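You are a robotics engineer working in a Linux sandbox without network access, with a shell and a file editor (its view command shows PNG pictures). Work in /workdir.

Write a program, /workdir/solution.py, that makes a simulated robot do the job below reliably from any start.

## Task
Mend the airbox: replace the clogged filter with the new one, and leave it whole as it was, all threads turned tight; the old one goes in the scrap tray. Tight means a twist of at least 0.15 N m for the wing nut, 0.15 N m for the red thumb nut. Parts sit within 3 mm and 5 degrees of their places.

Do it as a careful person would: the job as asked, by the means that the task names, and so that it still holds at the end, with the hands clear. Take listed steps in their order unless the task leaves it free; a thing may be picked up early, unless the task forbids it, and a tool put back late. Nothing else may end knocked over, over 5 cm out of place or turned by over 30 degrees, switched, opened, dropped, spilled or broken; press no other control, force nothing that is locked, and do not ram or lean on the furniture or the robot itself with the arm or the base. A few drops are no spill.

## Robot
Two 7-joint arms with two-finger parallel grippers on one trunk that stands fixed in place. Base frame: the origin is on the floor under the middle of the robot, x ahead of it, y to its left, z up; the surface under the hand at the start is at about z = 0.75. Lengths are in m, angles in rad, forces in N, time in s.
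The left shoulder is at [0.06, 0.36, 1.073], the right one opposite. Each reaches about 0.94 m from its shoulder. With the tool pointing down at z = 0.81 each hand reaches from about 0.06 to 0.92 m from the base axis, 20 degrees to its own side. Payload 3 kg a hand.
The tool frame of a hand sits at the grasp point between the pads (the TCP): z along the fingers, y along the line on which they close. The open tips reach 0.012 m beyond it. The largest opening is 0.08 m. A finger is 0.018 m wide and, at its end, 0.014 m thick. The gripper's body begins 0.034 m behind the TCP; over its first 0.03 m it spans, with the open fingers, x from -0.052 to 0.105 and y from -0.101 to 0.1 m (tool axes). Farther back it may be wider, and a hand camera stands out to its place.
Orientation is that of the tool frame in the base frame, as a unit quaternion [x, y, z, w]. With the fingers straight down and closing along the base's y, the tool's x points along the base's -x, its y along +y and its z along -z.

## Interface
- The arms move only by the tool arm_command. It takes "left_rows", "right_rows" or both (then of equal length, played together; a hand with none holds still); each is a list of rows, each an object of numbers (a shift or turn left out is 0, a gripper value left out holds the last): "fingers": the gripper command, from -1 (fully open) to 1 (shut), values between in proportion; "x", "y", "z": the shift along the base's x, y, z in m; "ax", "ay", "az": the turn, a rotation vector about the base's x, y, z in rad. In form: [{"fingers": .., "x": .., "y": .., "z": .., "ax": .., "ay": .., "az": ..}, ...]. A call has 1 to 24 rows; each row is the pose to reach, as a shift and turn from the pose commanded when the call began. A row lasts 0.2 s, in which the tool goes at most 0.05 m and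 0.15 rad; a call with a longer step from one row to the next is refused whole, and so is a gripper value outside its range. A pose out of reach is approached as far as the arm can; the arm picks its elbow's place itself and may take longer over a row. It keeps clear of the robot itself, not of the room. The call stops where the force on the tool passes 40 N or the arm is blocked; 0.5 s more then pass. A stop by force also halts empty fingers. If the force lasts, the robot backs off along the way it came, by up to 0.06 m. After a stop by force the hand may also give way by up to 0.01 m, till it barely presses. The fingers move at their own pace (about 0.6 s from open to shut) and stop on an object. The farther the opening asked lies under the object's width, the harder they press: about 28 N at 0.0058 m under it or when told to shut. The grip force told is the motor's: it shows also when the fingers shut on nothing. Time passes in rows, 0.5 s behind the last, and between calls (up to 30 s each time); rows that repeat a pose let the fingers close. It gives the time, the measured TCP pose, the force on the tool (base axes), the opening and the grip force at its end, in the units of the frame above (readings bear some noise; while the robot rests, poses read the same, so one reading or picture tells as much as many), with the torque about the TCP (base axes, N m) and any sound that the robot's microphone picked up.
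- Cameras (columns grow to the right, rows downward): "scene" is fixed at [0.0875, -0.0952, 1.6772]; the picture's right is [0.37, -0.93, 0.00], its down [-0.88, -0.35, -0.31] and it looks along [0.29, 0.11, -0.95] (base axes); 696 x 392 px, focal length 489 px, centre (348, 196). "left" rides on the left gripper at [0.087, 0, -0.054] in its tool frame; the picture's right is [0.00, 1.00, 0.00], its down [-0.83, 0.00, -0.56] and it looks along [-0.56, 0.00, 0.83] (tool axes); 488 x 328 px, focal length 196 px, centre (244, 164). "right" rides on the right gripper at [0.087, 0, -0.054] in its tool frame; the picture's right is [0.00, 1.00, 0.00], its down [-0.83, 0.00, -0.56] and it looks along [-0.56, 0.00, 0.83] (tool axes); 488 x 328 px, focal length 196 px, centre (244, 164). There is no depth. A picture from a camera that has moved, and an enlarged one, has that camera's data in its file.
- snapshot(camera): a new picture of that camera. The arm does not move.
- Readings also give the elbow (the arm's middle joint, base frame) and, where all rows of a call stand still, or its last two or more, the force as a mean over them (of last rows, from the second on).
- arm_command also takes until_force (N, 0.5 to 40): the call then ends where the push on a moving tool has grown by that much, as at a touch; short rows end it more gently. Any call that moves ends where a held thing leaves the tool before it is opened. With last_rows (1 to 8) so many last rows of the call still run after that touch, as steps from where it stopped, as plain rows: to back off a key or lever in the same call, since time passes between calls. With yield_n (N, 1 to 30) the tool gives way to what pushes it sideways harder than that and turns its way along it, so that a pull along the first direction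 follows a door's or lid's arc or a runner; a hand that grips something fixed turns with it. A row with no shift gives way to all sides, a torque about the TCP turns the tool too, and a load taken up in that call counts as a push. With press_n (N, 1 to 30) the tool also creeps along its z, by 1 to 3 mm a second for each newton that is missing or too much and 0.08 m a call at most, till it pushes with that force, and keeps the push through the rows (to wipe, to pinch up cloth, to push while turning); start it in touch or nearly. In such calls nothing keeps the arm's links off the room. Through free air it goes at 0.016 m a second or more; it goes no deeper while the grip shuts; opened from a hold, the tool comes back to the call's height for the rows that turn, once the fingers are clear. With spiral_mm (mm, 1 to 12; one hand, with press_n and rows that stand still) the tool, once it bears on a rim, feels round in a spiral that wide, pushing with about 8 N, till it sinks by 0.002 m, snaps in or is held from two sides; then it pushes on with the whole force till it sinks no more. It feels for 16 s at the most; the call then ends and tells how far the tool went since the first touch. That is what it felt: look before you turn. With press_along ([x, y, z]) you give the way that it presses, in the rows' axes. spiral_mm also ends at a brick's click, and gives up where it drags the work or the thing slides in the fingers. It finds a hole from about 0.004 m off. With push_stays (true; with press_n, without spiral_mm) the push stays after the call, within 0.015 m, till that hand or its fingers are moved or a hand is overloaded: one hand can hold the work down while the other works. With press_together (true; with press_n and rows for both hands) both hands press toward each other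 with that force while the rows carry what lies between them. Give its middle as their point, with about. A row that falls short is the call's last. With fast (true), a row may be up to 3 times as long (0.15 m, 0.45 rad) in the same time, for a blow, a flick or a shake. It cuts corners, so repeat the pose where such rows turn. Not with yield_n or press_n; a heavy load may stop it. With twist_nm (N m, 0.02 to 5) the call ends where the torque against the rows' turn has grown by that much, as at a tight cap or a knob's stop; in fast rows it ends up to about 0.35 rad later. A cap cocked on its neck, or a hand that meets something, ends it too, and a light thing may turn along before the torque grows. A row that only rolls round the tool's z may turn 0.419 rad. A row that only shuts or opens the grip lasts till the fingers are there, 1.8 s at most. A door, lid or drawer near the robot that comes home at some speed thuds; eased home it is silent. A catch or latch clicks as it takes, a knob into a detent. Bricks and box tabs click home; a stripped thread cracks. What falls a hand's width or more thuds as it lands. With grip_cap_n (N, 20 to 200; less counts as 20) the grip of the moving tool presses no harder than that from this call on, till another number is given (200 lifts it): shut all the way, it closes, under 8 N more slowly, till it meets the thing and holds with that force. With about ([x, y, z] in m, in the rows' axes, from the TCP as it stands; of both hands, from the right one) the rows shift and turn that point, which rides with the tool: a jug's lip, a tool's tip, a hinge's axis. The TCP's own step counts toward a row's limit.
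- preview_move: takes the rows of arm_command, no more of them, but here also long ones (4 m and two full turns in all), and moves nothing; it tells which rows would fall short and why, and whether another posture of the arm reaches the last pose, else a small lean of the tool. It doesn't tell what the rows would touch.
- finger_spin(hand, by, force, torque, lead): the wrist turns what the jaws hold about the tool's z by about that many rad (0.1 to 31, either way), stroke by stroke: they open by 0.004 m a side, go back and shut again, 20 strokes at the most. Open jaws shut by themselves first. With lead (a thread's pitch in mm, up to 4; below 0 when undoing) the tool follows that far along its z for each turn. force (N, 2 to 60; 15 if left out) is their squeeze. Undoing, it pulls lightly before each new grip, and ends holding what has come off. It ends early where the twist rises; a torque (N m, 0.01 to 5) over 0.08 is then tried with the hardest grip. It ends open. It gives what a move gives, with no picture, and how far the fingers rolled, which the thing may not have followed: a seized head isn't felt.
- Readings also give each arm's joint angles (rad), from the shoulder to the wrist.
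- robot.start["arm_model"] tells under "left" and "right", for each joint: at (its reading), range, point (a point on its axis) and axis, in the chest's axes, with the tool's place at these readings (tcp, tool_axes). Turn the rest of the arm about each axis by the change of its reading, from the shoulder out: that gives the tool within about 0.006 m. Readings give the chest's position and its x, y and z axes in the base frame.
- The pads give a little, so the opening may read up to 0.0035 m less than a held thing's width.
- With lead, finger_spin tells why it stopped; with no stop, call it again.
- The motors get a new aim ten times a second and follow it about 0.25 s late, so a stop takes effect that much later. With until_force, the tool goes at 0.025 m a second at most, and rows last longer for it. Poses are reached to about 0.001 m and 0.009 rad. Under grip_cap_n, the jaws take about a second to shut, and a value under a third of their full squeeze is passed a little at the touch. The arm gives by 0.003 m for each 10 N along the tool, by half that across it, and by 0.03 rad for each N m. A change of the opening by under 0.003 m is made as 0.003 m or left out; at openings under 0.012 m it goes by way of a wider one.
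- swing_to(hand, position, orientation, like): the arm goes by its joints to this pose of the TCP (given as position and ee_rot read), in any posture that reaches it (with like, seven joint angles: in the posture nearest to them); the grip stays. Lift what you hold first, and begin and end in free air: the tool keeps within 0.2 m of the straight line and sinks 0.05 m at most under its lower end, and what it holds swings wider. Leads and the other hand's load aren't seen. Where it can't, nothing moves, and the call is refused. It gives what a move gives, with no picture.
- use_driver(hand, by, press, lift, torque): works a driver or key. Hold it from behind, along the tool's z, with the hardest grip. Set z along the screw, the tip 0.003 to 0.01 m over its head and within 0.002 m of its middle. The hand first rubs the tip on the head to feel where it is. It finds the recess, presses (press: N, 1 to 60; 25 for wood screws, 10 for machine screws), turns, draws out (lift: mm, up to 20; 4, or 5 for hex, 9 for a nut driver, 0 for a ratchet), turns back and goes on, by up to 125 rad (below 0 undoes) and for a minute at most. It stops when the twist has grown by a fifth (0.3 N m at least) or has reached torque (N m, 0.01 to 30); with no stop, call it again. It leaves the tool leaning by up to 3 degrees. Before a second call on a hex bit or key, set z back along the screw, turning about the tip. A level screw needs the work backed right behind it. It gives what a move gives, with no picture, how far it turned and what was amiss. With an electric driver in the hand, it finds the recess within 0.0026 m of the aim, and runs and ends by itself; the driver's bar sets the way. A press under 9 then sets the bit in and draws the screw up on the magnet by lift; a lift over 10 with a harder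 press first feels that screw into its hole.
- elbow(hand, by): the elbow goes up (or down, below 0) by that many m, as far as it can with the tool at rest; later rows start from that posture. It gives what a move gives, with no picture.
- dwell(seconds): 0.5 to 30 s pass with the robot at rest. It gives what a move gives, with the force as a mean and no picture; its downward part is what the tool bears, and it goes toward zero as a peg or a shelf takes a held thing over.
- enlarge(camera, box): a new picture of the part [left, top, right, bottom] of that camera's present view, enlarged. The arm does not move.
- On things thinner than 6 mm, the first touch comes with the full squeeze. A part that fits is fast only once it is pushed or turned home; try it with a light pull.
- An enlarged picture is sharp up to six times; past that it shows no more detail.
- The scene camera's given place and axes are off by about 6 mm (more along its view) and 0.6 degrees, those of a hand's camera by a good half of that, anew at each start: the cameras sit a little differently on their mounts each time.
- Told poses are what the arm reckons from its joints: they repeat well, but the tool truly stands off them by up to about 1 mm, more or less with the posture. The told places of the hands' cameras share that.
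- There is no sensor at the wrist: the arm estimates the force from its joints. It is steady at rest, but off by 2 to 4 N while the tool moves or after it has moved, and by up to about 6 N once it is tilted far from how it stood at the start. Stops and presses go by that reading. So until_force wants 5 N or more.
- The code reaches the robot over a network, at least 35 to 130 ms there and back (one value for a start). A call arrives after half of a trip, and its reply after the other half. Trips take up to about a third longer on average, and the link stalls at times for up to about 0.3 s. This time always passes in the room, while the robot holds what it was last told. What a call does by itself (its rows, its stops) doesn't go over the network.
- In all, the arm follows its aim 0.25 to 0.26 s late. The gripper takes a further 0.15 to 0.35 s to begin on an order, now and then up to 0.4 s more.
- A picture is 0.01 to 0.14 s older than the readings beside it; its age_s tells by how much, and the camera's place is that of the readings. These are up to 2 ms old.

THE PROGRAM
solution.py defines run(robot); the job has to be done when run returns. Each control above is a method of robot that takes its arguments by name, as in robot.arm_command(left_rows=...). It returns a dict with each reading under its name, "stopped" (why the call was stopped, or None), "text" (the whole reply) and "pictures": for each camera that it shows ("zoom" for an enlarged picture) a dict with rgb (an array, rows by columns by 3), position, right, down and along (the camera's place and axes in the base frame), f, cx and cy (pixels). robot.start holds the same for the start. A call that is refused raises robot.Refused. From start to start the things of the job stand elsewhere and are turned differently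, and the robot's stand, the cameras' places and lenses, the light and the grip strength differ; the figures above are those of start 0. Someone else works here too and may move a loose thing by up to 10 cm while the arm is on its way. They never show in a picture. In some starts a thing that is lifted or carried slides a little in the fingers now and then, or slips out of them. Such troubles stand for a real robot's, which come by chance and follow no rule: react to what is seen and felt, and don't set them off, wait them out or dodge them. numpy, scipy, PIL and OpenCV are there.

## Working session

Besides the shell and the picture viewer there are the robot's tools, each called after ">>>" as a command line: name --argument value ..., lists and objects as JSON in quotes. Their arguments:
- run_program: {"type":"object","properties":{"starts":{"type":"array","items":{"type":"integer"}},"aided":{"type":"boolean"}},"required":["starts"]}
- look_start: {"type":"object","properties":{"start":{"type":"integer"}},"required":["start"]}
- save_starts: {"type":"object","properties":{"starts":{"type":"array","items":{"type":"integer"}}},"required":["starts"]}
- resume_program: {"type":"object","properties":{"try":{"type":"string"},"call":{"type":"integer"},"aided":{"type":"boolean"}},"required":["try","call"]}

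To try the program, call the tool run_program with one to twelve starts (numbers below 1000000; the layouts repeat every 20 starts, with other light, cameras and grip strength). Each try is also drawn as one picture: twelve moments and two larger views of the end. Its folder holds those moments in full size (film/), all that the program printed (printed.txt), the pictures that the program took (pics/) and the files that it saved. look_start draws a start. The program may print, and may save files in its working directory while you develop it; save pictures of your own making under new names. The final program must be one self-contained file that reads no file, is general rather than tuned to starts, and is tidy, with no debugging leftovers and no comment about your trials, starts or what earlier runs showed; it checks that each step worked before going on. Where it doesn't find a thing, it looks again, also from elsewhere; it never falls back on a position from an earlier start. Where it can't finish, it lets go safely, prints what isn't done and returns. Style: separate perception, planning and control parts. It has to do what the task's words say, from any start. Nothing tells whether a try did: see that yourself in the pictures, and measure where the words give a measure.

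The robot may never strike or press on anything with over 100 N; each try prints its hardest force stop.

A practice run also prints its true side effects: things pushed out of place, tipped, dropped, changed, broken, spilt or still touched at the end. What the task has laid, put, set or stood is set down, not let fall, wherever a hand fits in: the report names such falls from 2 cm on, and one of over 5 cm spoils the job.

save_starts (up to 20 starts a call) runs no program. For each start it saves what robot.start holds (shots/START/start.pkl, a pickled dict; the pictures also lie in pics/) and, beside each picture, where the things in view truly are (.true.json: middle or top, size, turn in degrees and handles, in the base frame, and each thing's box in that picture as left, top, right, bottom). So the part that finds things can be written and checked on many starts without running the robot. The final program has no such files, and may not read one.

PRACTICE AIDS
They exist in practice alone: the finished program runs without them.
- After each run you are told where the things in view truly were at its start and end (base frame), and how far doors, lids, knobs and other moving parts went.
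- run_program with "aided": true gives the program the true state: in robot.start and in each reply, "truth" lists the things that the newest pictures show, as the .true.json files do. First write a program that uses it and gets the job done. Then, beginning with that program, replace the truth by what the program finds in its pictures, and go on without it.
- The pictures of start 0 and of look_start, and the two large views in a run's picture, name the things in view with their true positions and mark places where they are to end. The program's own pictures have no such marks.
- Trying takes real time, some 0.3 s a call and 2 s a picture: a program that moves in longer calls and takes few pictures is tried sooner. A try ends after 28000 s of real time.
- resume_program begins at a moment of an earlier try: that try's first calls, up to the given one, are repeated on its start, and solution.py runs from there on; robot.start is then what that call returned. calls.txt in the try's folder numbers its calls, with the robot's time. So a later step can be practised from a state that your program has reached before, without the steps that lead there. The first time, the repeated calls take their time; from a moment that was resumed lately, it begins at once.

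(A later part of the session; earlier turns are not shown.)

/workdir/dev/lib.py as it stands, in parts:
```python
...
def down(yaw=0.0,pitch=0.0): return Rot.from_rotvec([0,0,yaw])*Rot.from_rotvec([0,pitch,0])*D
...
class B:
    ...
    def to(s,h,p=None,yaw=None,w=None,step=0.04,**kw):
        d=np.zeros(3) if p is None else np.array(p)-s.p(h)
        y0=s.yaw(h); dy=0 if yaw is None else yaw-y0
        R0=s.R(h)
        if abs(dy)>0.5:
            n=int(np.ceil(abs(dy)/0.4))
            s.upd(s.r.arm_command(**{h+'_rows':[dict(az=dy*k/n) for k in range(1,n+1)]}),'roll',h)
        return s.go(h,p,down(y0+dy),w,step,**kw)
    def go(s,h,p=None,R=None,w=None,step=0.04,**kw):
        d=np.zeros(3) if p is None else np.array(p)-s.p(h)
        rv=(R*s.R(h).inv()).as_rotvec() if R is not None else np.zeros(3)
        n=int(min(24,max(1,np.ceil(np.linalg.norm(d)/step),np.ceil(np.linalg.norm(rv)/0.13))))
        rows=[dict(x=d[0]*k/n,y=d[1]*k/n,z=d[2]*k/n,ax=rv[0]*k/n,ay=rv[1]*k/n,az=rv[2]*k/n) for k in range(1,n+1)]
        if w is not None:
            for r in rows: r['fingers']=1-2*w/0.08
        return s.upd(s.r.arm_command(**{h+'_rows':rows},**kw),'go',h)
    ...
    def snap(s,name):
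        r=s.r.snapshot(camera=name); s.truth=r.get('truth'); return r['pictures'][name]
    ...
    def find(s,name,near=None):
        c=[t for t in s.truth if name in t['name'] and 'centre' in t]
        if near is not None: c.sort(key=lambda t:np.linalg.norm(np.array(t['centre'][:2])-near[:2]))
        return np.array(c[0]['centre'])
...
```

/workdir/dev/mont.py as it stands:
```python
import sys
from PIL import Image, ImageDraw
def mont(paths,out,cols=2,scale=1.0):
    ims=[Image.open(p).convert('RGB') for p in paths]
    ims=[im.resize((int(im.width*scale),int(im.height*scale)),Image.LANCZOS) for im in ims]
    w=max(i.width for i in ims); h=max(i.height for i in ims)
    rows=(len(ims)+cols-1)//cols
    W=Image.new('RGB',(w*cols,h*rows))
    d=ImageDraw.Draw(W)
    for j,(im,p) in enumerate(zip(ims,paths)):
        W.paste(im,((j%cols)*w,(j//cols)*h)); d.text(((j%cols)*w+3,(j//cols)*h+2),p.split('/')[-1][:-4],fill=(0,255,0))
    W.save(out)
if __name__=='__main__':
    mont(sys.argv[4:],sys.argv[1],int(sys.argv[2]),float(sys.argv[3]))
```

>>> run_program --starts '[0,10,12,13]' --aided true

```text
start 0: the program crashed; ended at 20 s after 22 calls; force stops 2, the hardest at 44 N; side effects: none; picture: runs/009_start0/film.png
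truly, at the start (base frame, m): air filter housing middle [0.377, -0.069, 0.795], turned -103.0 degrees; new filter middle [0.349, -0.277, 0.779], turned -87.0 degrees; housing cover middle [0.364, -0.065, 0.836], turned -103.0 degrees; red thumb nut middle [0.382, 0.012, 0.833], turned -103.0 degrees; red thumb nut middle [0.345, -0.143, 0.833], turned -103.0 degrees; scrap tray top [0.348, 0.138, 0.754], turned -95.0 degrees; scrap tray middle [0.348, 0.138, 0.765], turned -95.0 degrees; airbox leaflet middle [0.647, -0.074, 0.883], turned -96.0 degrees
truly, at the end (base frame, m): air filter housing middle [0.377, -0.069, 0.795], turned -103.0 degrees; new filter middle [0.349, -0.277, 0.779], turned -87.0 degrees; housing cover middle [0.364, -0.065, 0.836], turned -103.0 degrees; red thumb nut middle [0.382, 0.012, 0.833], turned -103.0 degrees; red thumb nut middle [0.345, -0.143, 0.833], turned -103.0 degrees; scrap tray top [0.348, 0.138, 0.754], turned -95.0 degrees
go t=1.2 p=[0.5109, 0.1622, 1.1301] yaw=0.000 F=[0.7, 1.7, -0.6] M=[-0.24, 0.1, -0.05] w=0.0799 g=0.1  
go t=4.9 p=[0.3209, 0.5797, 1.1496] yaw=0.000 F=[2.1, 2.1, 1.5] M=[-0.29, 0.42, -0.21] w=0.0799 g=0.0  
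go t=6.0 p=[0.4888, -0.2654, 1.1199] yaw=0.002 F=[1.4, 0.3, -1.7] M=[0.19, 0.24, 0.34] w=0.0799 g=0.1  
go t=7.9 p=[0.3597, -0.0799, 1.0801] yaw=0.000 F=[0.7, 0.9, -0.1] M=[-0.31, 0.18, 0.3] w=0.0799 g=0.0  
go t=9.5 p=[0.3803, -0.2501, 1.0805] yaw=-0.001 F=[0.3, 0.4, -0.5] M=[-0.02, 0.08, 0.16] w=0.0799 g=0.1  
go t=11.7 p=[0.3796, -0.4832, 1.0795] yaw=-0.002 F=[-0.9, 1.8, 0.1] M=[0.03, -0.05, 0.28] w=0.0799 g=0.0 stopped in row 7 (right hand): the force on the tool passed its limit at 40 N (the readings are from after the 
go t=12.8 p=[0.3794, -0.4844, 1.0782] yaw=0.004 F=[-1.1, 5.3, 0.3] M=[-0.27, 0.05, 0.26] w=0.0799 g=0.0 stopped in row 2 (right hand): the force on the tool passed its limit at 44 N (the readings are from after the 
go t=17.4 p=[0.3803, -0.4988, 1.05] yaw=-0.294 F=[1.2, -0.7, 0.4] M=[0.44, -0.05, 0.07] w=0.0799 g=0.1  
go t=18.2 p=[0.3805, -0.4986, 1.0499] yaw=-0.296 F=[1.0, -0.7, -0.2] M=[0.4, -0.09, 0.1] w=0.0799 g=0.1  
go t=19.0 p=[0.3813, -0.4898, 1.0498] yaw=-0.286 F=[1.8, -0.7, 0.3] M=[0.25, 0.06, 0.1] w=0.0799 g=0.1  
go t=19.9 p=[0.3826, -0.4789, 1.0474] yaw=-0.279 F=[1.2, -1.4, 0.3] M=[0.24, 0.05, 0.13] w=0.0799 g=0.0  
Traceback (most recent call last):
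  File "solution.py", line 71, in run
    b.to(h,None,y); c=b.snap(h)
    ~~~~^^^^^^^^^^
  File "solution.py", line 29, in to
    s.upd(s.r.arm_command(**{h+'_rows':[dict(az=dy*k/n) for k in range(1,n+1)]}),'roll',h)
          ~~~~~~~~~~~~~~~^^^^^^^^^^^^^^^^^^^^^^^^^^^^^^^^^^^^^^^^^^^^^^^^^^^^^^^
Refused: row 1 steps farther than a row can; nothing moved

start 10: the program ran to its end; ended at 36 s after 36 calls; force stops 3, the hardest at 46 N; side effects: none; picture: runs/009_start10/film.png
truly, at the start (base frame, m): air filter housing middle [0.374, -0.011, 0.795], turned -98.0 degrees; new filter middle [0.393, -0.203, 0.779], turned 155.0 degrees; housing cover middle [0.36, -0.009, 0.836], turned -98.0 degrees; red thumb nut middle [0.371, 0.071, 0.833], turned -98.0 degrees; red thumb nut middle [0.35, -0.088, 0.833], turned -98.0 degrees; scrap tray top [0.43, 0.308, 0.754], turned -99.0 degrees; airbox leaflet middle [0.616, -0.027, 0.883], turned -91.0 degrees; scrap tray middle [0.43, 0.308, 0.765], turned -99.0 degrees
truly, at the end (base frame, m): air filter housing middle [0.374, -0.011, 0.795], turned -98.0 degrees; new filter middle [0.393, -0.203, 0.779], turned 155.0 degrees; housing cover middle [0.36, -0.009, 0.836], turned -98.0 degrees; red thumb nut middle [0.371, 0.071, 0.833], turned -98.0 degrees; red thumb nut middle [0.35, -0.088, 0.833], turned -98.0 degrees; scrap tray top [0.43, 0.308, 0.754], turned -99.0 degrees; airbox leaflet middle [0.616, -0.027, 0.883], turned -91.0 degrees; scrap tray middle [0.43, 0.308, 0.765], turned -99.0 degrees
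go t=1.2 p=[0.5399, 0.2392, 1.1305] yaw=0.000 F=[0.2, -0.6, -0.5] M=[-0.1, -0.18, -0.09] w=0.0801 g=0.0  
go t=4.8 p=[0.321, 0.5796, 1.1497] yaw=0.000 F=[-0.6, -0.5, -0.3] M=[-0.11, -0.04, -0.06] w=0.0801 g=0.0  
go t=5.8 p=[0.512, -0.2096, 1.1197] yaw=0.002 F=[1.2, -1.9, -1.6] M=[0.07, 0.05, 0.1] w=0.0801 g=0.0  
go t=7.7 p=[0.3596, -0.0808, 1.08] yaw=-0.002 F=[2.9, -1.2, 0.5] M=[0.0, 0.33, 0.03] w=0.0801 g=0.0  
go t=9.5 p=[0.3802, -0.2496, 1.0802] yaw=-0.001 F=[1.0, -0.1, 0.8] M=[-0.2, 0.13, 0.07] w=0.0801 g=0.0  
go t=11.3 p=[0.3803, -0.3835, 1.0806] yaw=0.002 F=[1.4, 1.3, 0.3] M=[-0.11, -0.04, 0.1] w=0.0801 g=0.1 stopped in row 6 (right hand): the force on the tool passed its limit at 40 N (the readings are from after the 
go t=12.3 p=[0.3797, -0.3848, 1.079] yaw=0.017 F=[1.1, 5.2, 0.4] M=[-0.38, 0.09, -0.15] w=0.0801 g=0.0 stopped in row 2 (right hand): the force on the tool passed its limit at 40 N (the readings are from after the 
go t=15.5 p=[0.3834, -0.386, 1.075] yaw=0.043 F=[3.7, 4.1, -0.4] M=[-0.42, 0.28, 0.06] w=0.0801 g=0.1 stopped in row 3 (right hand): the force on the tool passed its limit at 46 N (the readings are from after the 
go t=18.0 p=[0.3803, -0.3539, 1.0523] yaw=-0.463 F=[0.5, -1.6, -2.1] M=[-0.06, -0.28, -0.03] w=0.0801 g=0.1  
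go t=20.9 p=[0.3602, -0.009, 1.0] yaw=0.004 F=[0.5, -1.5, -0.8] M=[0.06, -0.11, -0.09] w=0.0801 g=0.1  
go t=22.3 p=[0.36, -0.0096, 0.9201] yaw=-0.006 F=[1.2, -0.6, 0.0] M=[0.01, 0.06, 0.1] w=0.0801 g=0.0  
roll t=24.1 p=[0.3596, -0.0091, 0.9202] yaw=-1.404 F=[2.5, -1.2, 0.6] M=[0.0, 0.07, 0.03] w=0.0801 g=0.0  
go t=25.0 p=[0.3597, -0.0091, 0.9202] yaw=-1.397 F=[2.6, -0.9, 0.4] M=[-0.04, 0.15, -0.05] w=0.0801 g=0.0  
roll t=27.4 p=[0.3596, -0.0088, 0.9204] yaw=1.506 F=[0.6, -1.3, 0.8] M=[-0.09, -0.1, -0.02] w=0.0801 g=0.2  
go t=28.4 p=[0.3598, -0.0091, 0.9205] yaw=1.499 F=[0.6, -0.5, 0.9] M=[0.03, 0.05, -0.13] w=0.0801 g=0.0  
roll t=30.0 p=[0.3596, -0.0084, 0.9194] yaw=3.004 F=[0.0, -0.8, -0.9] M=[-0.04, -0.04, 0.02] w=0.0801 g=0.0  
go t=30.8 p=[0.3603, -0.009, 0.9195] yaw=2.997 F=[0.7, -1.0, -1.0] M=[-0.04, 0.08, 0.0] w=0.0801 g=0.1  
roll t=33.3 p=[0.3598, -0.009, 0.9198] yaw=-0.006 F=[1.0, -0.2, -0.7] M=[-0.13, -0.02, -0.12] w=0.0801 g=0.1  
go t=34.1 p=[0.3598, -0.0091, 0.9197] yaw=0.002 F=[1.2, -0.3, -0.8] M=[-0.15, 0.01, -0.09] w=0.0801 g=0.1  
go t=35.4 p=[0.3602, -0.089, 0.8899] yaw=0.002 F=[1.2, 0.2, -0.1] M=[-0.06, -0.05, -0.02] w=0.0801 g=0.2

start 12: the program ran to its end; ended at 38 s after 36 calls; force stops 0; side effects: none; picture: runs/009_start12/film.png
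truly, at the start (base frame, m): air filter housing middle [0.5, -0.082, 0.795], turned -125.0 degrees; new filter middle [0.504, -0.382, 0.779], turned 117.0 degrees; housing cover middle [0.488, -0.074, 0.836], turned -125.0 degrees; red thumb nut middle [0.533, -0.008, 0.833], turned -125.0 degrees; red thumb nut middle [0.443, -0.14, 0.833], turned -125.0 degrees; scrap tray top [0.497, 0.166, 0.754], turned -121.0 degrees; airbox leaflet middle [0.769, 0.023, 0.883], turned -90.0 degrees; scrap tray middle [0.497, 0.166, 0.765], turned -121.0 degrees
truly, at the end (base frame, m): air filter housing middle [0.5, -0.082, 0.795], turned -125.0 degrees; new filter middle [0.504, -0.382, 0.779], turned 117.0 degrees; housing cover middle [0.488, -0.074, 0.836], turned -125.0 degrees; red thumb nut middle [0.533, -0.008, 0.833], turned -125.0 degrees; red thumb nut middle [0.443, -0.14, 0.833], turned -125.0 degrees; scrap tray top [0.497, 0.166, 0.754], turned -121.0 degrees; airbox leaflet middle [0.769, 0.023, 0.883], turned -90.0 degrees; scrap tray middle [0.497, 0.166, 0.765], turned -121.0 degrees
go t=1.3 p=[0.6482, 0.1974, 1.1296] yaw=0.000 F=[0.5, 0.0, -0.9] M=[-0.04, 0.03, -0.06] w=0.08 g=0.1  
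go t=4.4 p=[0.3201, 0.5802, 1.1502] yaw=-0.000 F=[0.7, 0.2, -0.2] M=[0.02, -0.1, 0.02] w=0.08 g=0.1  
go t=5.4 p=[0.5922, -0.2855, 1.1204] yaw=0.000 F=[-0.7, 0.1, -0.4] M=[0.03, -0.17, -0.09] w=0.08 g=0.1  
go t=8.3 p=[0.3601, -0.0801, 1.0795] yaw=0.002 F=[-0.4, -1.4, 0.2] M=[0.18, -0.19, -0.17] w=0.08 g=0.1  
go t=10.8 p=[0.3809, -0.2494, 1.0799] yaw=0.002 F=[-1.2, 0.3, -0.4] M=[0.02, -0.03, -0.01] w=0.08 g=0.0  
go t=12.8 p=[0.3788, -0.501, 1.0805] yaw=-0.009 F=[-0.3, 1.9, 0.6] M=[-0.22, -0.02, 0.07] w=0.08 g=0.1  
go t=13.9 p=[0.3806, -0.5596, 1.0802] yaw=0.002 F=[-1.3, 0.9, 0.0] M=[0.07, 0.01, 0.15] w=0.08 g=0.0  
go t=18.6 p=[0.3813, -0.4994, 1.0506] yaw=-0.301 F=[0.5, -0.1, 1.2] M=[0.1, 0.27, 0.05] w=0.08 g=0.1  
go t=19.6 p=[0.3812, -0.4997, 1.0504] yaw=-0.301 F=[-0.5, 0.1, 1.3] M=[0.09, 0.19, 0.03] w=0.08 g=0.1  
go t=23.5 p=[0.4876, -0.0753, 0.9998] yaw=-0.000 F=[-0.9, -0.2, -0.1] M=[-0.01, -0.08, -0.19] w=0.08 g=0.0  
go t=24.7 p=[0.4883, -0.0742, 0.9204] yaw=0.000 F=[-0.6, 0.2, 0.4] M=[-0.07, 0.02, 0.01] w=0.08 g=0.1  
roll t=26.3 p=[0.488, -0.0745, 0.9204] yaw=-1.405 F=[-1.1, 0.2, 1.0] M=[0.07, -0.13, 0.06] w=0.08 g=0.0  
go t=27.1 p=[0.4881, -0.0743, 0.9204] yaw=-1.399 F=[-1.3, -0.3, 1.4] M=[0.09, -0.08, 0.01] w=0.08 g=0.2  
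roll t=29.3 p=[0.488, -0.0744, 0.9194] yaw=1.511 F=[-1.0, -0.6, -0.5] M=[0.1, 0.08, -0.04] w=0.08 g=0.1  
go t=30.1 p=[0.488, -0.0743, 0.9197] yaw=1.487 F=[-0.5, 0.1, -0.3] M=[0.08, 0.12, -0.02] w=0.08 g=0.1  
roll t=31.6 p=[0.488, -0.0745, 0.9197] yaw=3.010 F=[-0.3, 0.4, -0.7] M=[-0.05, -0.05, -0.11] w=0.08 g=0.0  
go t=32.4 p=[0.4884, -0.0739, 0.9197] yaw=2.995 F=[-0.2, 0.3, -0.5] M=[-0.02, 0.0, -0.13] w=0.08 g=0.1  
roll t=34.9 p=[0.4882, -0.0737, 0.9203] yaw=0.002 F=[-0.7, 0.0, -0.3] M=[0.07, -0.1, -0.25] w=0.08 g=0.2  
go t=35.7 p=[0.4881, -0.0741, 0.9194] yaw=-0.002 F=[-0.6, 0.1, 1.5] M=[0.15, 0.01, -0.19] w=0.08 g=0.1  
go t=37.6 p=[0.4882, -0.1534, 0.8906] yaw=0.000 F=[-1.6, 1.7, 1.0] M=[-0.03, 0.08, -0.35] w=0.08 g=0.1

start 13: the program ran to its end; ended at 36 s after 36 calls; force stops 0; side effects: none; picture: runs/009_start13/film.png
truly, at the start (base frame, m): air filter housing middle [0.515, -0.159, 0.795], turned -91.0 degrees; new filter middle [0.565, -0.421, 0.779], turned 129.0 degrees; housing cover middle [0.501, -0.159, 0.836], turned -91.0 degrees; red thumb nut middle [0.502, -0.079, 0.833], turned -91.0 degrees; red thumb nut middle [0.5, -0.239, 0.833], turned -91.0 degrees; scrap tray top [0.482, 0.077, 0.754], turned -84.0 degrees; scrap tray middle [0.482, 0.077, 0.765], turned -84.0 degrees; airbox leaflet middle [0.797, -0.189, 0.883], turned -88.0 degrees
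truly, at the end (base frame, m): air filter housing middle [0.515, -0.159, 0.795], turned -91.0 degrees; new filter middle [0.565, -0.421, 0.779], turned 129.0 degrees; housing cover middle [0.501, -0.159, 0.836], turned -91.0 degrees; red thumb nut middle [0.502, -0.079, 0.833], turned -91.0 degrees; red thumb nut middle [0.5, -0.239, 0.833], turned -91.0 degrees; scrap tray top [0.482, 0.077, 0.754], turned -84.0 degrees; airbox leaflet middle [0.797, -0.189, 0.883], turned -88.0 degrees; scrap tray middle [0.482, 0.077, 0.765], turned -84.0 degrees
go t=1.4 p=[0.6353, 0.113, 1.1296] yaw=0.000 F=[-0.5, 2.5, 1.0] M=[-0.49, 0.08, -0.1] w=0.08 g=0.0  
go t=5.8 p=[0.3208, 0.5799, 1.1502] yaw=0.000 F=[0.6, 1.6, 0.5] M=[-0.4, 0.02, -0.15] w=0.08 g=0.1  
go t=6.5 p=[0.4646, -0.4469, 1.12] yaw=0.004 F=[1.4, 1.5, -0.7] M=[-0.32, -0.06, 0.01] w=0.08 g=0.1  
go t=9.8 p=[0.3603, -0.081, 1.0801] yaw=-0.003 F=[0.4, 0.3, -2.0] M=[-0.13, -0.17, -0.07] w=0.08 g=0.0  
go t=11.4 p=[0.3797, -0.2493, 1.0799] yaw=-0.002 F=[0.2, -0.6, 0.1] M=[0.08, -0.08, 0.23] w=0.08 g=0.1  
go t=13.4 p=[0.38, -0.5002, 1.0803] yaw=-0.001 F=[1.8, 0.3, -0.3] M=[-0.14, 0.02, 0.04] w=0.08 g=0.1  
go t=15.2 p=[0.3801, -0.5585, 1.0795] yaw=-0.001 F=[-0.2, 0.2, -2.1] M=[-0.01, -0.17, 0.18] w=0.08 g=0.0  
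go t=19.5 p=[0.3808, -0.5005, 1.0501] yaw=-0.302 F=[0.2, -1.0, 0.8] M=[0.09, 0.03, 0.15] w=0.08 g=0.1  
go t=20.3 p=[0.3812, -0.4997, 1.0507] yaw=-0.298 F=[0.1, -1.4, -0.8] M=[-0.04, -0.12, 0.15] w=0.08 g=0.1  
go t=23.8 p=[0.5009, -0.1592, 0.9999] yaw=0.002 F=[0.1, 0.0, 0.9] M=[-0.07, -0.19, 0.05] w=0.08 g=0.1  
go t=24.8 p=[0.5007, -0.1594, 0.9205] yaw=0.002 F=[1.3, -1.8, -1.1] M=[0.18, -0.08, 0.25] w=0.08 g=0.1  
roll t=26.2 p=[0.5009, -0.1598, 0.92] yaw=-1.409 F=[1.9, -1.4, -3.9] M=[0.2, 0.04, 0.23] w=0.08 g=0.2  
go t=27.0 p=[0.5008, -0.1596, 0.9201] yaw=-1.394 F=[1.3, -0.1, -2.6] M=[0.14, -0.09, 0.04] w=0.08 g=0.1  
roll t=29.2 p=[0.5011, -0.1591, 0.9202] yaw=1.510 F=[1.9, -0.8, -0.3] M=[0.03, 0.04, 0.02] w=0.08 g=0.1  
go t=30.0 p=[0.5009, -0.1592, 0.9202] yaw=1.493 F=[-0.5, 0.1, -1.1] M=[-0.14, -0.23, 0.05] w=0.08 g=0.0  
roll t=31.4 p=[0.5, -0.1595, 0.9197] yaw=3.004 F=[-0.8, -1.1, -0.5] M=[0.01, -0.23, 0.12] w=0.08 g=0.1  
go t=32.1 p=[0.5003, -0.1597, 0.9198] yaw=2.995 F=[0.3, -1.3, 0.8] M=[0.16, -0.18, 0.06] w=0.08 g=0.0  
roll t=34.4 p=[0.5011, -0.1595, 0.9203] yaw=-0.012 F=[-0.1, -0.5, -2.2] M=[-0.24, -0.16, 0.19] w=0.08 g=0.0  
go t=35.2 p=[0.501, -0.1594, 0.9204] yaw=0.012 F=[-0.4, -0.5, -2.2] M=[0.01, -0.19, 0.19] w=0.08 g=0.0  
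go t=36.3 p=[0.5007, -0.2394, 0.8896] yaw=-0.004 F=[-0.4, 0.3, -1.9] M=[-0.09, -0.32, -0.06] w=0.08 g=0.1
```

```bash
cd /workdir; ls -ld --time-style=full-iso runs/*| tail -4; R=$(ls -d runs/* | tail -1); ls $R/pics/*.png | xargs -n1 basename | tr '\n' ' '
```

```text
drwxr-xr-x 4 agent agent 4096 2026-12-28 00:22:25.150441210 +0000 runs/009_start0
drwxr-xr-x 4 agent agent 4096 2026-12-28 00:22:34.590441661 +0000 runs/009_start10
drwxr-xr-x 4 agent agent 4096 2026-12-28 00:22:35.818441720 +0000 runs/009_start12
drwxr-xr-x 4 agent agent 4096 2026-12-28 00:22:34.882441675 +0000 runs/009_start13
000_left.png 000_right.png 000_scene.png 006_right.png 009_right.png 011_right.png 013_right.png 016_right.png 018_right.png 019_scene.png 021_right.png 023_right.png 024_zoom.png 028_right.png 031_right.png 035_right.png 036_zoom.png 040_right.png 041_zoom.png 
```

```bash
cd /workdir; python3 dev/mont.py /tmp/b.png 3 1.0 runs/009_start12/pics/0{06,08,09,10,11,12,13,14,15,16,17,18}_right.png 2>/dev/null || (ls runs/009_start12/pics/*right.png runs/009_start10/pics/*right.png| tr '\n' ' '); python3 dev/mont.py /tmp/b.png 3 1.0 $(ls runs/009_start12/pics/*right.png | sed -n 2,7p) $(ls runs/009_start10/pics/*right.png | sed -n '2p;4p;7p');  python3 dev/mont.py /tmp/a.png 2 1.0 $(ls runs/009_start10/pics/*scene.png) $(ls runs/009_start12/pics/*scene.png|tail -1) $(ls runs/009_start0/pics/*scene.png|tail -1)
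```

```text
runs/009_start10/pics/000_right.png runs/009_start10/pics/006_right.png runs/009_start10/pics/008_right.png runs/009_start10/pics/011_right.png runs/009_start10/pics/013_right.png runs/009_start10/pics/015_right.png runs/009_start10/pics/018_right.png runs/009_start10/pics/021_right.png runs/009_start10/pics/023_right.png runs/009_start10/pics/028_right.png runs/009_start10/pics/031_right.png runs/009_start10/pics/035_right.png runs/009_start10/pics/041_right.png runs/009_start12/pics/000_right.png runs/009_start12/pics/006_right.png runs/009_start12/pics/009_right.png runs/009_start12/pics/011_right.png runs/009_start12/pics/013_right.png runs/009_start12/pics/016_right.png runs/009_start12/pics/018_right.png runs/009_start12/pics/021_right.png runs/009_start12/pics/023_right.png runs/009_start12/pics/028_right.png runs/009_start12/pics/032_right.png runs/009_start12/pics/035_right.png runs/009_start12/pics/041_right.png 
```

View /tmp/b.png

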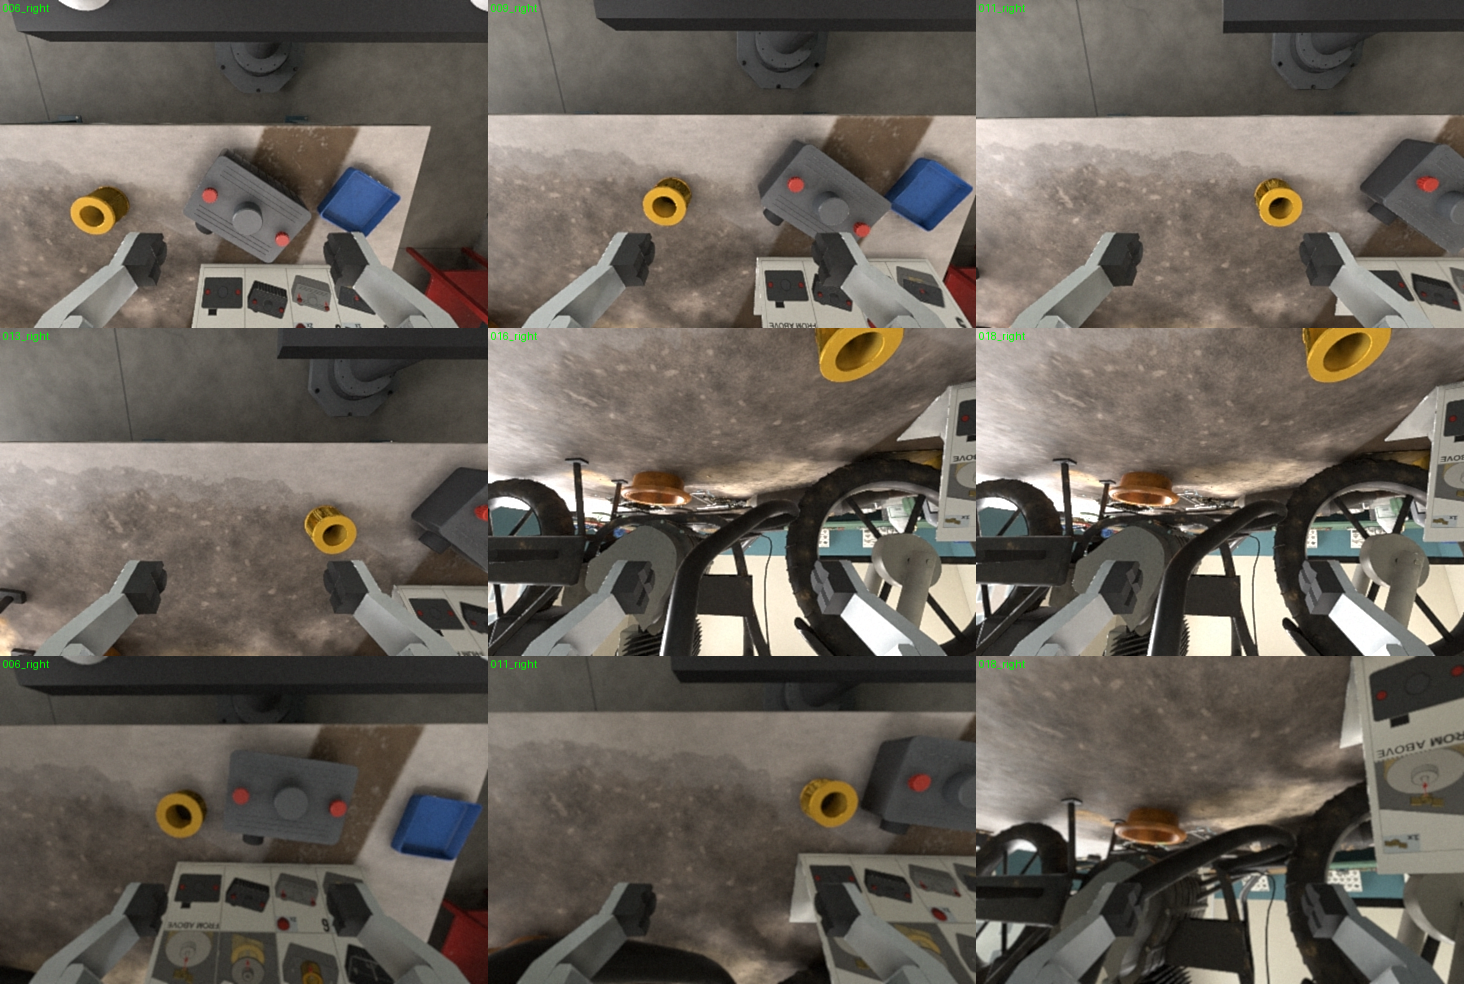

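View /tmp/a.png

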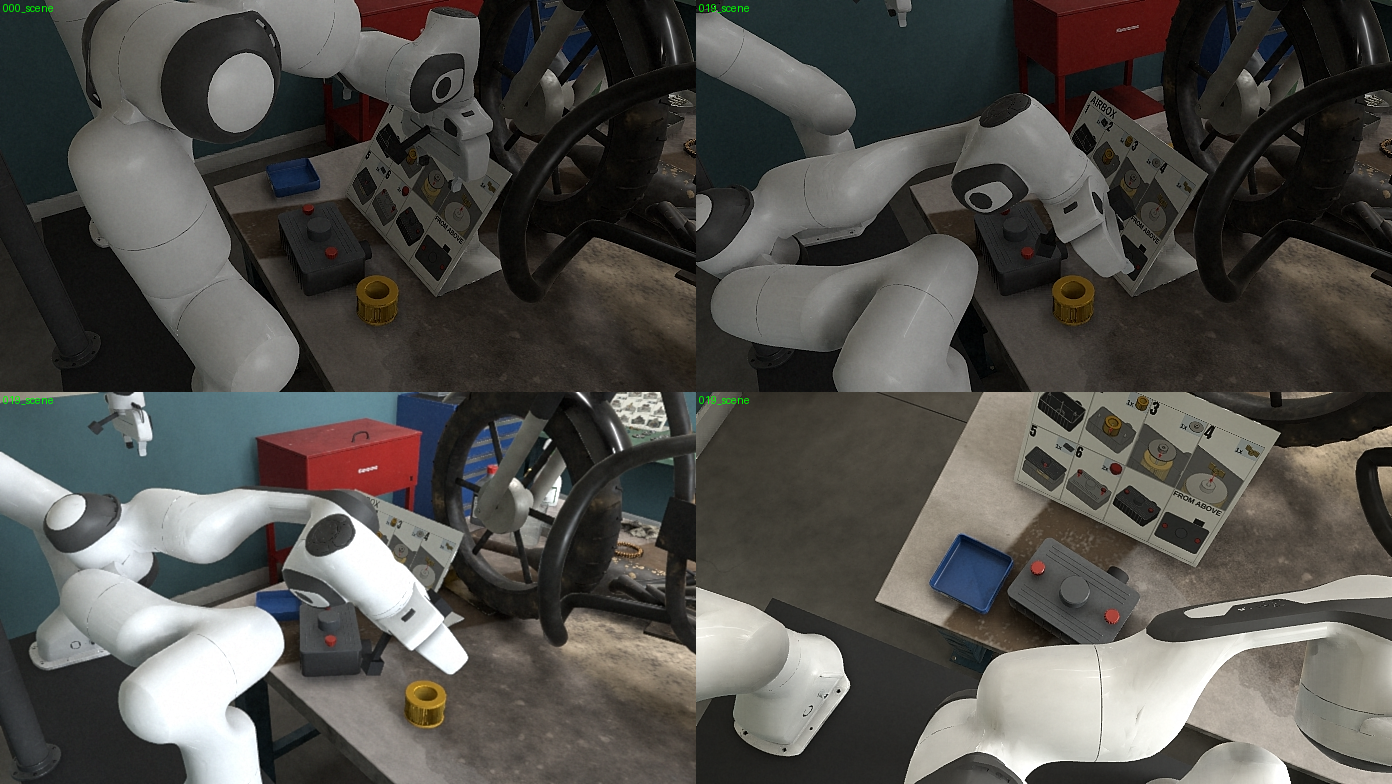

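```bash
cd /workdir; cat > dev/io_.py <<'EOF'
import json,numpy as np,cv2,glob
np.set_printoptions(precision=4,suppress=True,linewidth=160)
def load(p):
    c=json.load(open(p[:-4]+'.json'))
    for k in('position','right','down','along'): c[k]=np.array(c[k])
    c['rgb']=cv2.imread(p)[...,::-1].copy(); return c
def ray(c,u,v): return c['along']+(u-c['cx'])/c['f']*c['right']+(v-c['cy'])/c['f']*c['down']
def hit(c,u,v,val,ax=2):
    d=ray(c,u,v); return c['position']+d*(val-c['position'][ax])/d[ax]
def tri(obs):
    A=np.zeros((3,3)); b=np.zeros(3)
    for c,u,v in obs:
        d=ray(c,u,v); d/=np.linalg.norm(d); M=np.eye(3)-np.outer(d,d); A+=M; b+=M@c['position']
    return np.linalg.solve(A,b)
EOF
python3 - <<'EOF'
import sys; sys.path.insert(0,'dev')
from io_ import *
s=load('runs/009_start12/pics/019_scene.png'); h=load('runs/009_start12/pics/016_right.png')
p=tri([(s,560,246),(h,305,182)]); print('12 junction',p)
for uv in [(560,246),(550,215),(551,180),(560,135),(580,100),(620,70),(690,50)]: print(uv,hit(s,*uv,p[1],1))
w=load('runs/009_start12/pics/006_right.png'); print('corner12',hit(w,431,127,0.75))
w=load('runs/009_start10/pics/006_right.png'); print('edge10',hit(w,240,68,0.75))
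s=load('runs/009_start10/pics/019_scene.png'); h=load('runs/009_start10/pics/018_right.png')
print('corner10',hit(s,214,182,0.75))
p=tri([(s,530,293),(h,305,178)]); print('10 junction',p)
for uv in [(530,293),(514,255),(516,215),(530,170),(570,120),(620,90),(690,73)]: print(uv,hit(s,*uv,p[1],1))
s=load('runs/009_start0/pics/019_scene.png'); print('corner0',hit(s,180,209,0.75))
for z in(0.95,1.0,1.1): print([hit(s,*uv,z) for uv in[(668,65),(672,100),(690,140)]])
EOF
python3 dev/mont.py /tmp/a.png 2 1.0 shots/{7,11,15,17,9,5}/pics/000_scene.png; python3 - <<'EOF'
from PIL import Image
W=Image.new('RGB',(1400,600))
for k,(i,b) in enumerate([(15,(180,0,460,240)),(17,(200,0,480,240))]):
    W.paste(Image.open(f'/workdir/shots/{i}/pics/000_scene.png').crop(b).resize((700,600),Image.LANCZOS),(700*k,0))
W.save('/tmp/a.png')
EOF
```

```text
12 junction [ 0.7576 -0.4967  0.9254]
(560, 246) [ 0.8142 -0.4967  0.8584]
(550, 215) [ 0.7389 -0.4967  0.9677]
(551, 180) [ 0.7131 -0.4967  1.0562]
(560, 135) [ 0.7115 -0.4967  1.1494]
(580, 100) [ 0.758  -0.4967  1.2056]
(620, 70) [ 0.892  -0.4967  1.2359]
(690, 50) [ 1.2304 -0.4967  1.2192]
corner12 [0.3366 0.303  0.75  ]
edge10 [ 0.2277 -0.0877  0.75  ]
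corner10 [0.239  0.3945 0.75  ]
10 junction [ 0.592  -0.3865  0.9267]
(530, 293) [ 0.6208 -0.3865  0.8485]
(514, 255) [ 0.5511 -0.3865  0.975 ]
(516, 215) [ 0.533  -0.3865  1.0676]
(530, 170) [ 0.5403 -0.3865  1.15  ]
(570, 120) [ 0.5994 -0.3865  1.2182]
(620, 90) [ 0.6938 -0.3865  1.2443]
(690, 73) [ 0.8624 -0.3865  1.2364]
corner0 [0.2213 0.315  0.75  ]
[array([ 0.7296, -0.4307,  0.95  ]), array([ 0.6644, -0.449 ,  0.95  ]), array([ 0.6017, -0.4892,  0.95  ])]
[array([ 0.6854, -0.4076,  1.    ]), array([ 0.6247, -0.4247,  1.    ]), array([ 0.5663, -0.4621,  1.    ])]
[array([ 0.5972, -0.3615,  1.1   ]), array([ 0.5454, -0.376 ,  1.1   ]), array([ 0.4956, -0.4079,  1.1   ])]
```

View /tmp/a.png

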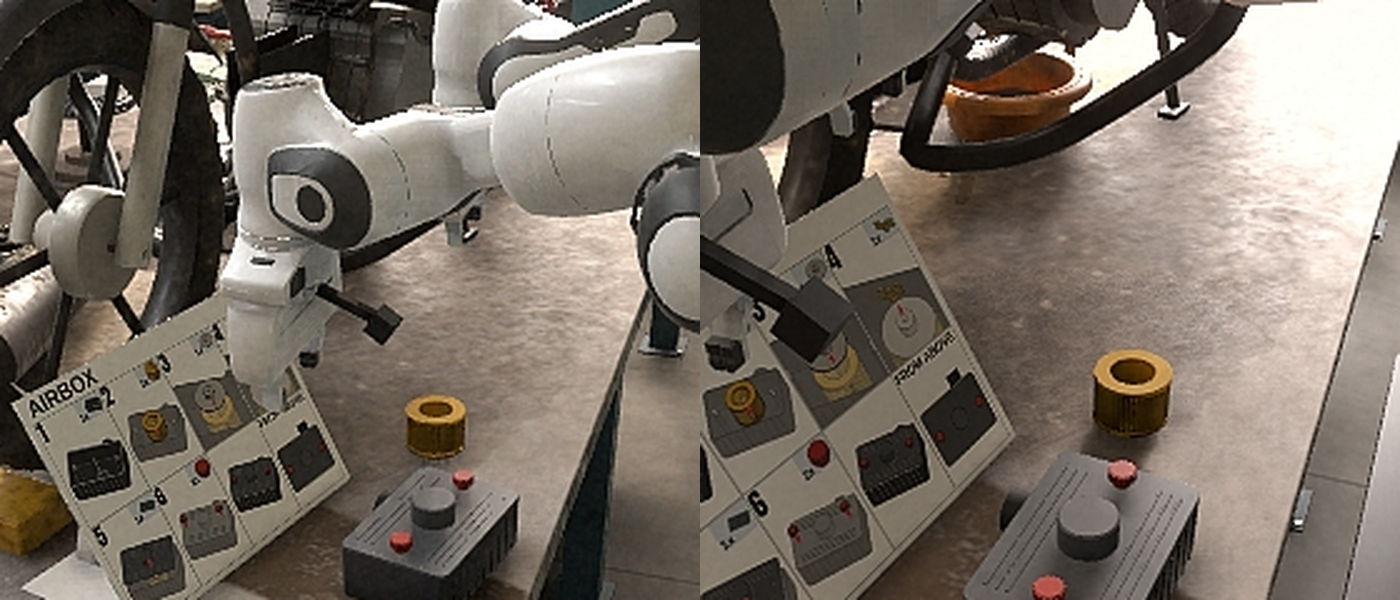

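```bash
cd /workdir; cat > dev/e.py <<'EOF'
def run(robot):
    b=B(robot); h='left'
    b.truth=robot.start['truth']; n=b.find('cover')
    b.to('right',[0.30,-0.12-0.0,1.1]); b.to('right',[0.30,-0.12,0.93]); b.to('right',[0.30,-0.66,0.90]); b.to('right',[0.12,-0.75,0.90])
    b.to(h,[0.40,0.2,1.12],0)
    for p in ([0.42,0.02,1.12],[0.25,0.02,1.12],[0.40,0.02,1.0],[0.45,0.02,1.25]):
        b.go(h,p,down(-1.45,-0.85)); b.go(h,p,down(-1.45,-0.85)); b.snap(h)
EOF
cat dev/lib.py dev/e.py > solution.py
```

```text
(no output)
```

>>> run_program --starts '[10]' --aided true

```text
start 10: the program ran to its end; ended at 21 s after 17 calls; force stops 0; side effects: none; picture: runs/010_start10/film.png
truly, at the start (base frame, m): air filter housing middle [0.374, -0.011, 0.795], turned -98.0 degrees; new filter middle [0.393, -0.203, 0.779], turned 155.0 degrees; housing cover middle [0.36, -0.009, 0.836], turned -98.0 degrees; red thumb nut middle [0.371, 0.071, 0.833], turned -98.0 degrees; red thumb nut middle [0.35, -0.088, 0.833], turned -98.0 degrees; scrap tray top [0.43, 0.308, 0.754], turned -99.0 degrees; airbox leaflet middle [0.616, -0.027, 0.883], turned -91.0 degrees; scrap tray middle [0.43, 0.308, 0.765], turned -99.0 degrees
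truly, at the end (base frame, m): air filter housing middle [0.374, -0.011, 0.795], turned -98.0 degrees; new filter middle [0.393, -0.203, 0.779], turned 155.0 degrees; housing cover middle [0.36, -0.009, 0.836], turned -98.0 degrees; red thumb nut middle [0.35, -0.088, 0.833], turned -98.0 degrees; airbox leaflet middle [0.616, -0.027, 0.883], turned -91.0 degrees
go t=1.8 p=[0.2992, -0.1203, 1.0998] yaw=-0.000 F=[0.3, -0.8, -1.0] M=[0.01, -0.02, 0.02] w=0.0801 g=0.0  
go t=3.5 p=[0.3004, -0.1203, 0.9303] yaw=0.000 F=[1.0, -0.9, -0.6] M=[0.04, 0.08, -0.04] w=0.0801 g=0.0  
go t=5.9 p=[0.3016, -0.2995, 0.9199] yaw=0.004 F=[0.3, -1.7, -1.0] M=[0.05, -0.02, 0.09] w=0.0801 g=0.1  
go t=6.7 p=[0.3019, -0.2992, 0.9209] yaw=0.004 F=[0.2, -1.4, -1.0] M=[0.04, -0.04, 0.05] w=0.0801 g=0.0  
go t=8.4 p=[0.4001, 0.2003, 1.1196] yaw=0.000 F=[0.6, -0.2, -0.6] M=[0.01, -0.04, -0.02] w=0.0801 g=0.1  
go t=11.6 p=[0.42, 0.0196, 1.1208] yaw=-1.450 F=[-1.0, -1.3, -1.1] M=[-0.18, -0.22, -0.18] w=0.0801 g=0.0  
go t=12.5 p=[0.4204, 0.0196, 1.1195] yaw=-1.447 F=[0.0, -2.1, 0.1] M=[-0.13, -0.23, -0.22] w=0.0801 g=0.1  
go t=14.2 p=[0.2492, 0.021, 1.1198] yaw=-1.451 F=[0.1, -1.0, 1.1] M=[-0.01, -0.12, -0.24] w=0.0801 g=0.1  
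go t=15.0 p=[0.2503, 0.0194, 1.1197] yaw=-1.455 F=[0.2, -1.8, -1.1] M=[-0.11, -0.24, -0.22] w=0.0801 g=0.1  
go t=16.8 p=[0.401, 0.0209, 1.0008] yaw=-1.452 F=[-1.2, -1.8, 0.3] M=[-0.14, -0.36, -0.03] w=0.0801 g=0.1  
go t=17.6 p=[0.3992, 0.019, 0.9995] yaw=-1.447 F=[0.6, -1.2, 1.3] M=[0.19, -0.1, -0.16] w=0.0801 g=0.2  
go t=20.0 p=[0.4493, 0.0202, 1.2505] yaw=-1.449 F=[0.5, -2.5, -0.4] M=[-0.04, -0.17, -0.28] w=0.0801 g=0.0  
go t=20.8 p=[0.4501, 0.0197, 1.2503] yaw=-1.449 F=[1.3, -1.3, 0.5] M=[-0.02, -0.11, -0.27] w=0.0801 g=0.0
```

```bash
cd /workdir; R=$(ls -d runs/* | tail -1); ls $R/pics/*left.png; python3 dev/mont.py /tmp/b.png 2 1.4 $(ls $R/pics/*left.png | tail -4)
```

```text
runs/010_start10/pics/000_left.png
runs/010_start10/pics/010_left.png
runs/010_start10/pics/013_left.png
runs/010_start10/pics/017_left.png
runs/010_start10/pics/020_left.png
```

View /tmp/b.png

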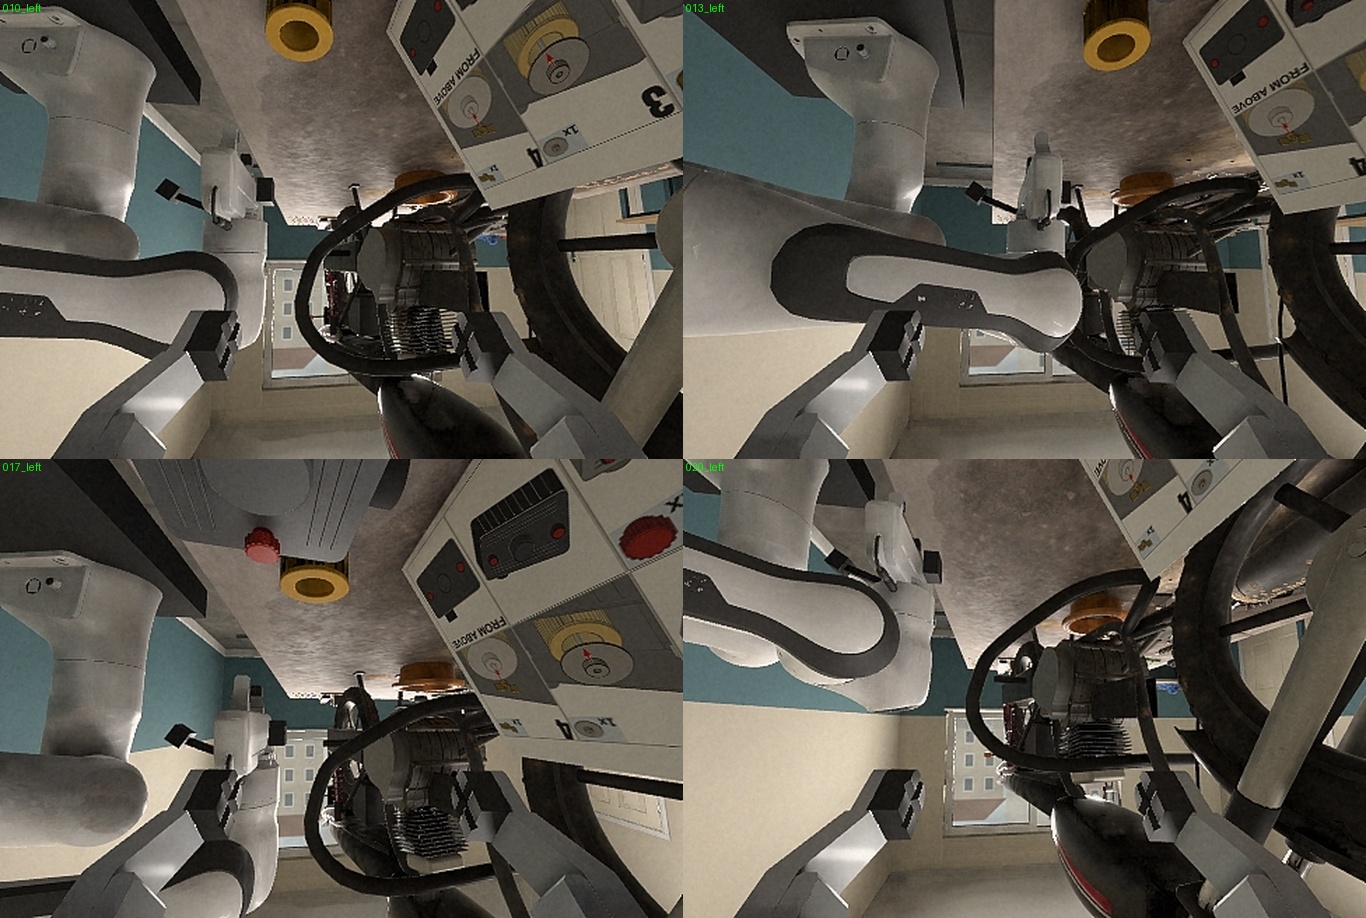

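```bash
cd /workdir; python3 - <<'EOF'
import sys; sys.path.insert(0,'dev')
from io_ import *
P='runs/010_start10/pics/'
A=load(P+'010_left.png');B=load(P+'017_left.png');C=load(P+'020_left.png');S=load(P+'000_scene.png')
a=np.array([(465,180),(420,185),(385,205),(345,228),(315,255),(302,295),(305,330),(325,355),(360,367),(410,367),(455,361)])/1.4
b=(np.array([(465,702),(420,712),(385,728),(345,752),(322,780),(311,820),(316,852),(338,876),(375,887),(420,886),(480,875)])-(0,459))/1.4
c=(np.array([(1145,575),(1095,580),(1060,598),(1020,626),(985,660),(972,700),(978,735),(1000,757),(1040,765),(1100,764),(1190,760)])-(683,459))/1.4
s=np.array([(530,293),(514,255),(516,215),(530,170),(570,120),(620,90),(690,73)],float)
def dense(p): return np.concatenate([np.linspace(p[i],p[i+1],30) for i in range(len(p)-1)])
def pr(c,p):
    d=p-c['position']; z=d@c['along']; return np.stack([c['cx']+c['f']*(d@c['right'])/z,c['cy']+c['f']*(d@c['down'])/z],-1)
for uv in a:
    pts=A['position']+np.arange(0.3,1.0,0.003)[:,None]*ray(A,*uv)
    e=sum(np.linalg.norm(pr(cam,pts)[:,None]-dense(l)[None],axis=2).min(1)*w for cam,l,w in((B,b,1),(C,c,1),(S,s,0.3)))
    k=e.argmin(); print(pts[k],round(e[k],1),' table frame',pts[k]-[0.23,0.39,0])
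EOF
```

```text
[ 0.6808 -0.3187  0.945 ] 24.8  table frame [ 0.4508 -0.7087  0.945 ]
[ 0.6135 -0.3546  0.9457] 8.4  table frame [ 0.3835 -0.7446  0.9457]
[ 0.5646 -0.4186  0.9708] 5.0  table frame [ 0.3346 -0.8086  0.9708]
[ 0.4887 -0.4699  1.0126] 2.9  table frame [ 0.2587 -0.8599  1.0126]
[ 0.4255 -0.5246  1.0695] 5.8  table frame [ 0.1955 -0.9146  1.0695]
[ 0.3971 -0.5088  1.1582] 2.3  table frame [ 0.1671 -0.8988  1.1582]
[ 0.4047 -0.4956  1.2301] 1.9  table frame [ 0.1747 -0.8856  1.2301]
[ 0.4471 -0.4875  1.2803] 1.6  table frame [ 0.2171 -0.8775  1.2803]
[ 0.5205 -0.4815  1.3057] 2.4  table frame [ 0.2905 -0.8715  1.3057]
[ 0.6294 -0.4807  1.3106] 1.7  table frame [ 0.3994 -0.8707  1.3106]
[ 0.722  -0.4613  1.296 ] 7.2  table frame [ 0.492  -0.8513  1.296 ]
```

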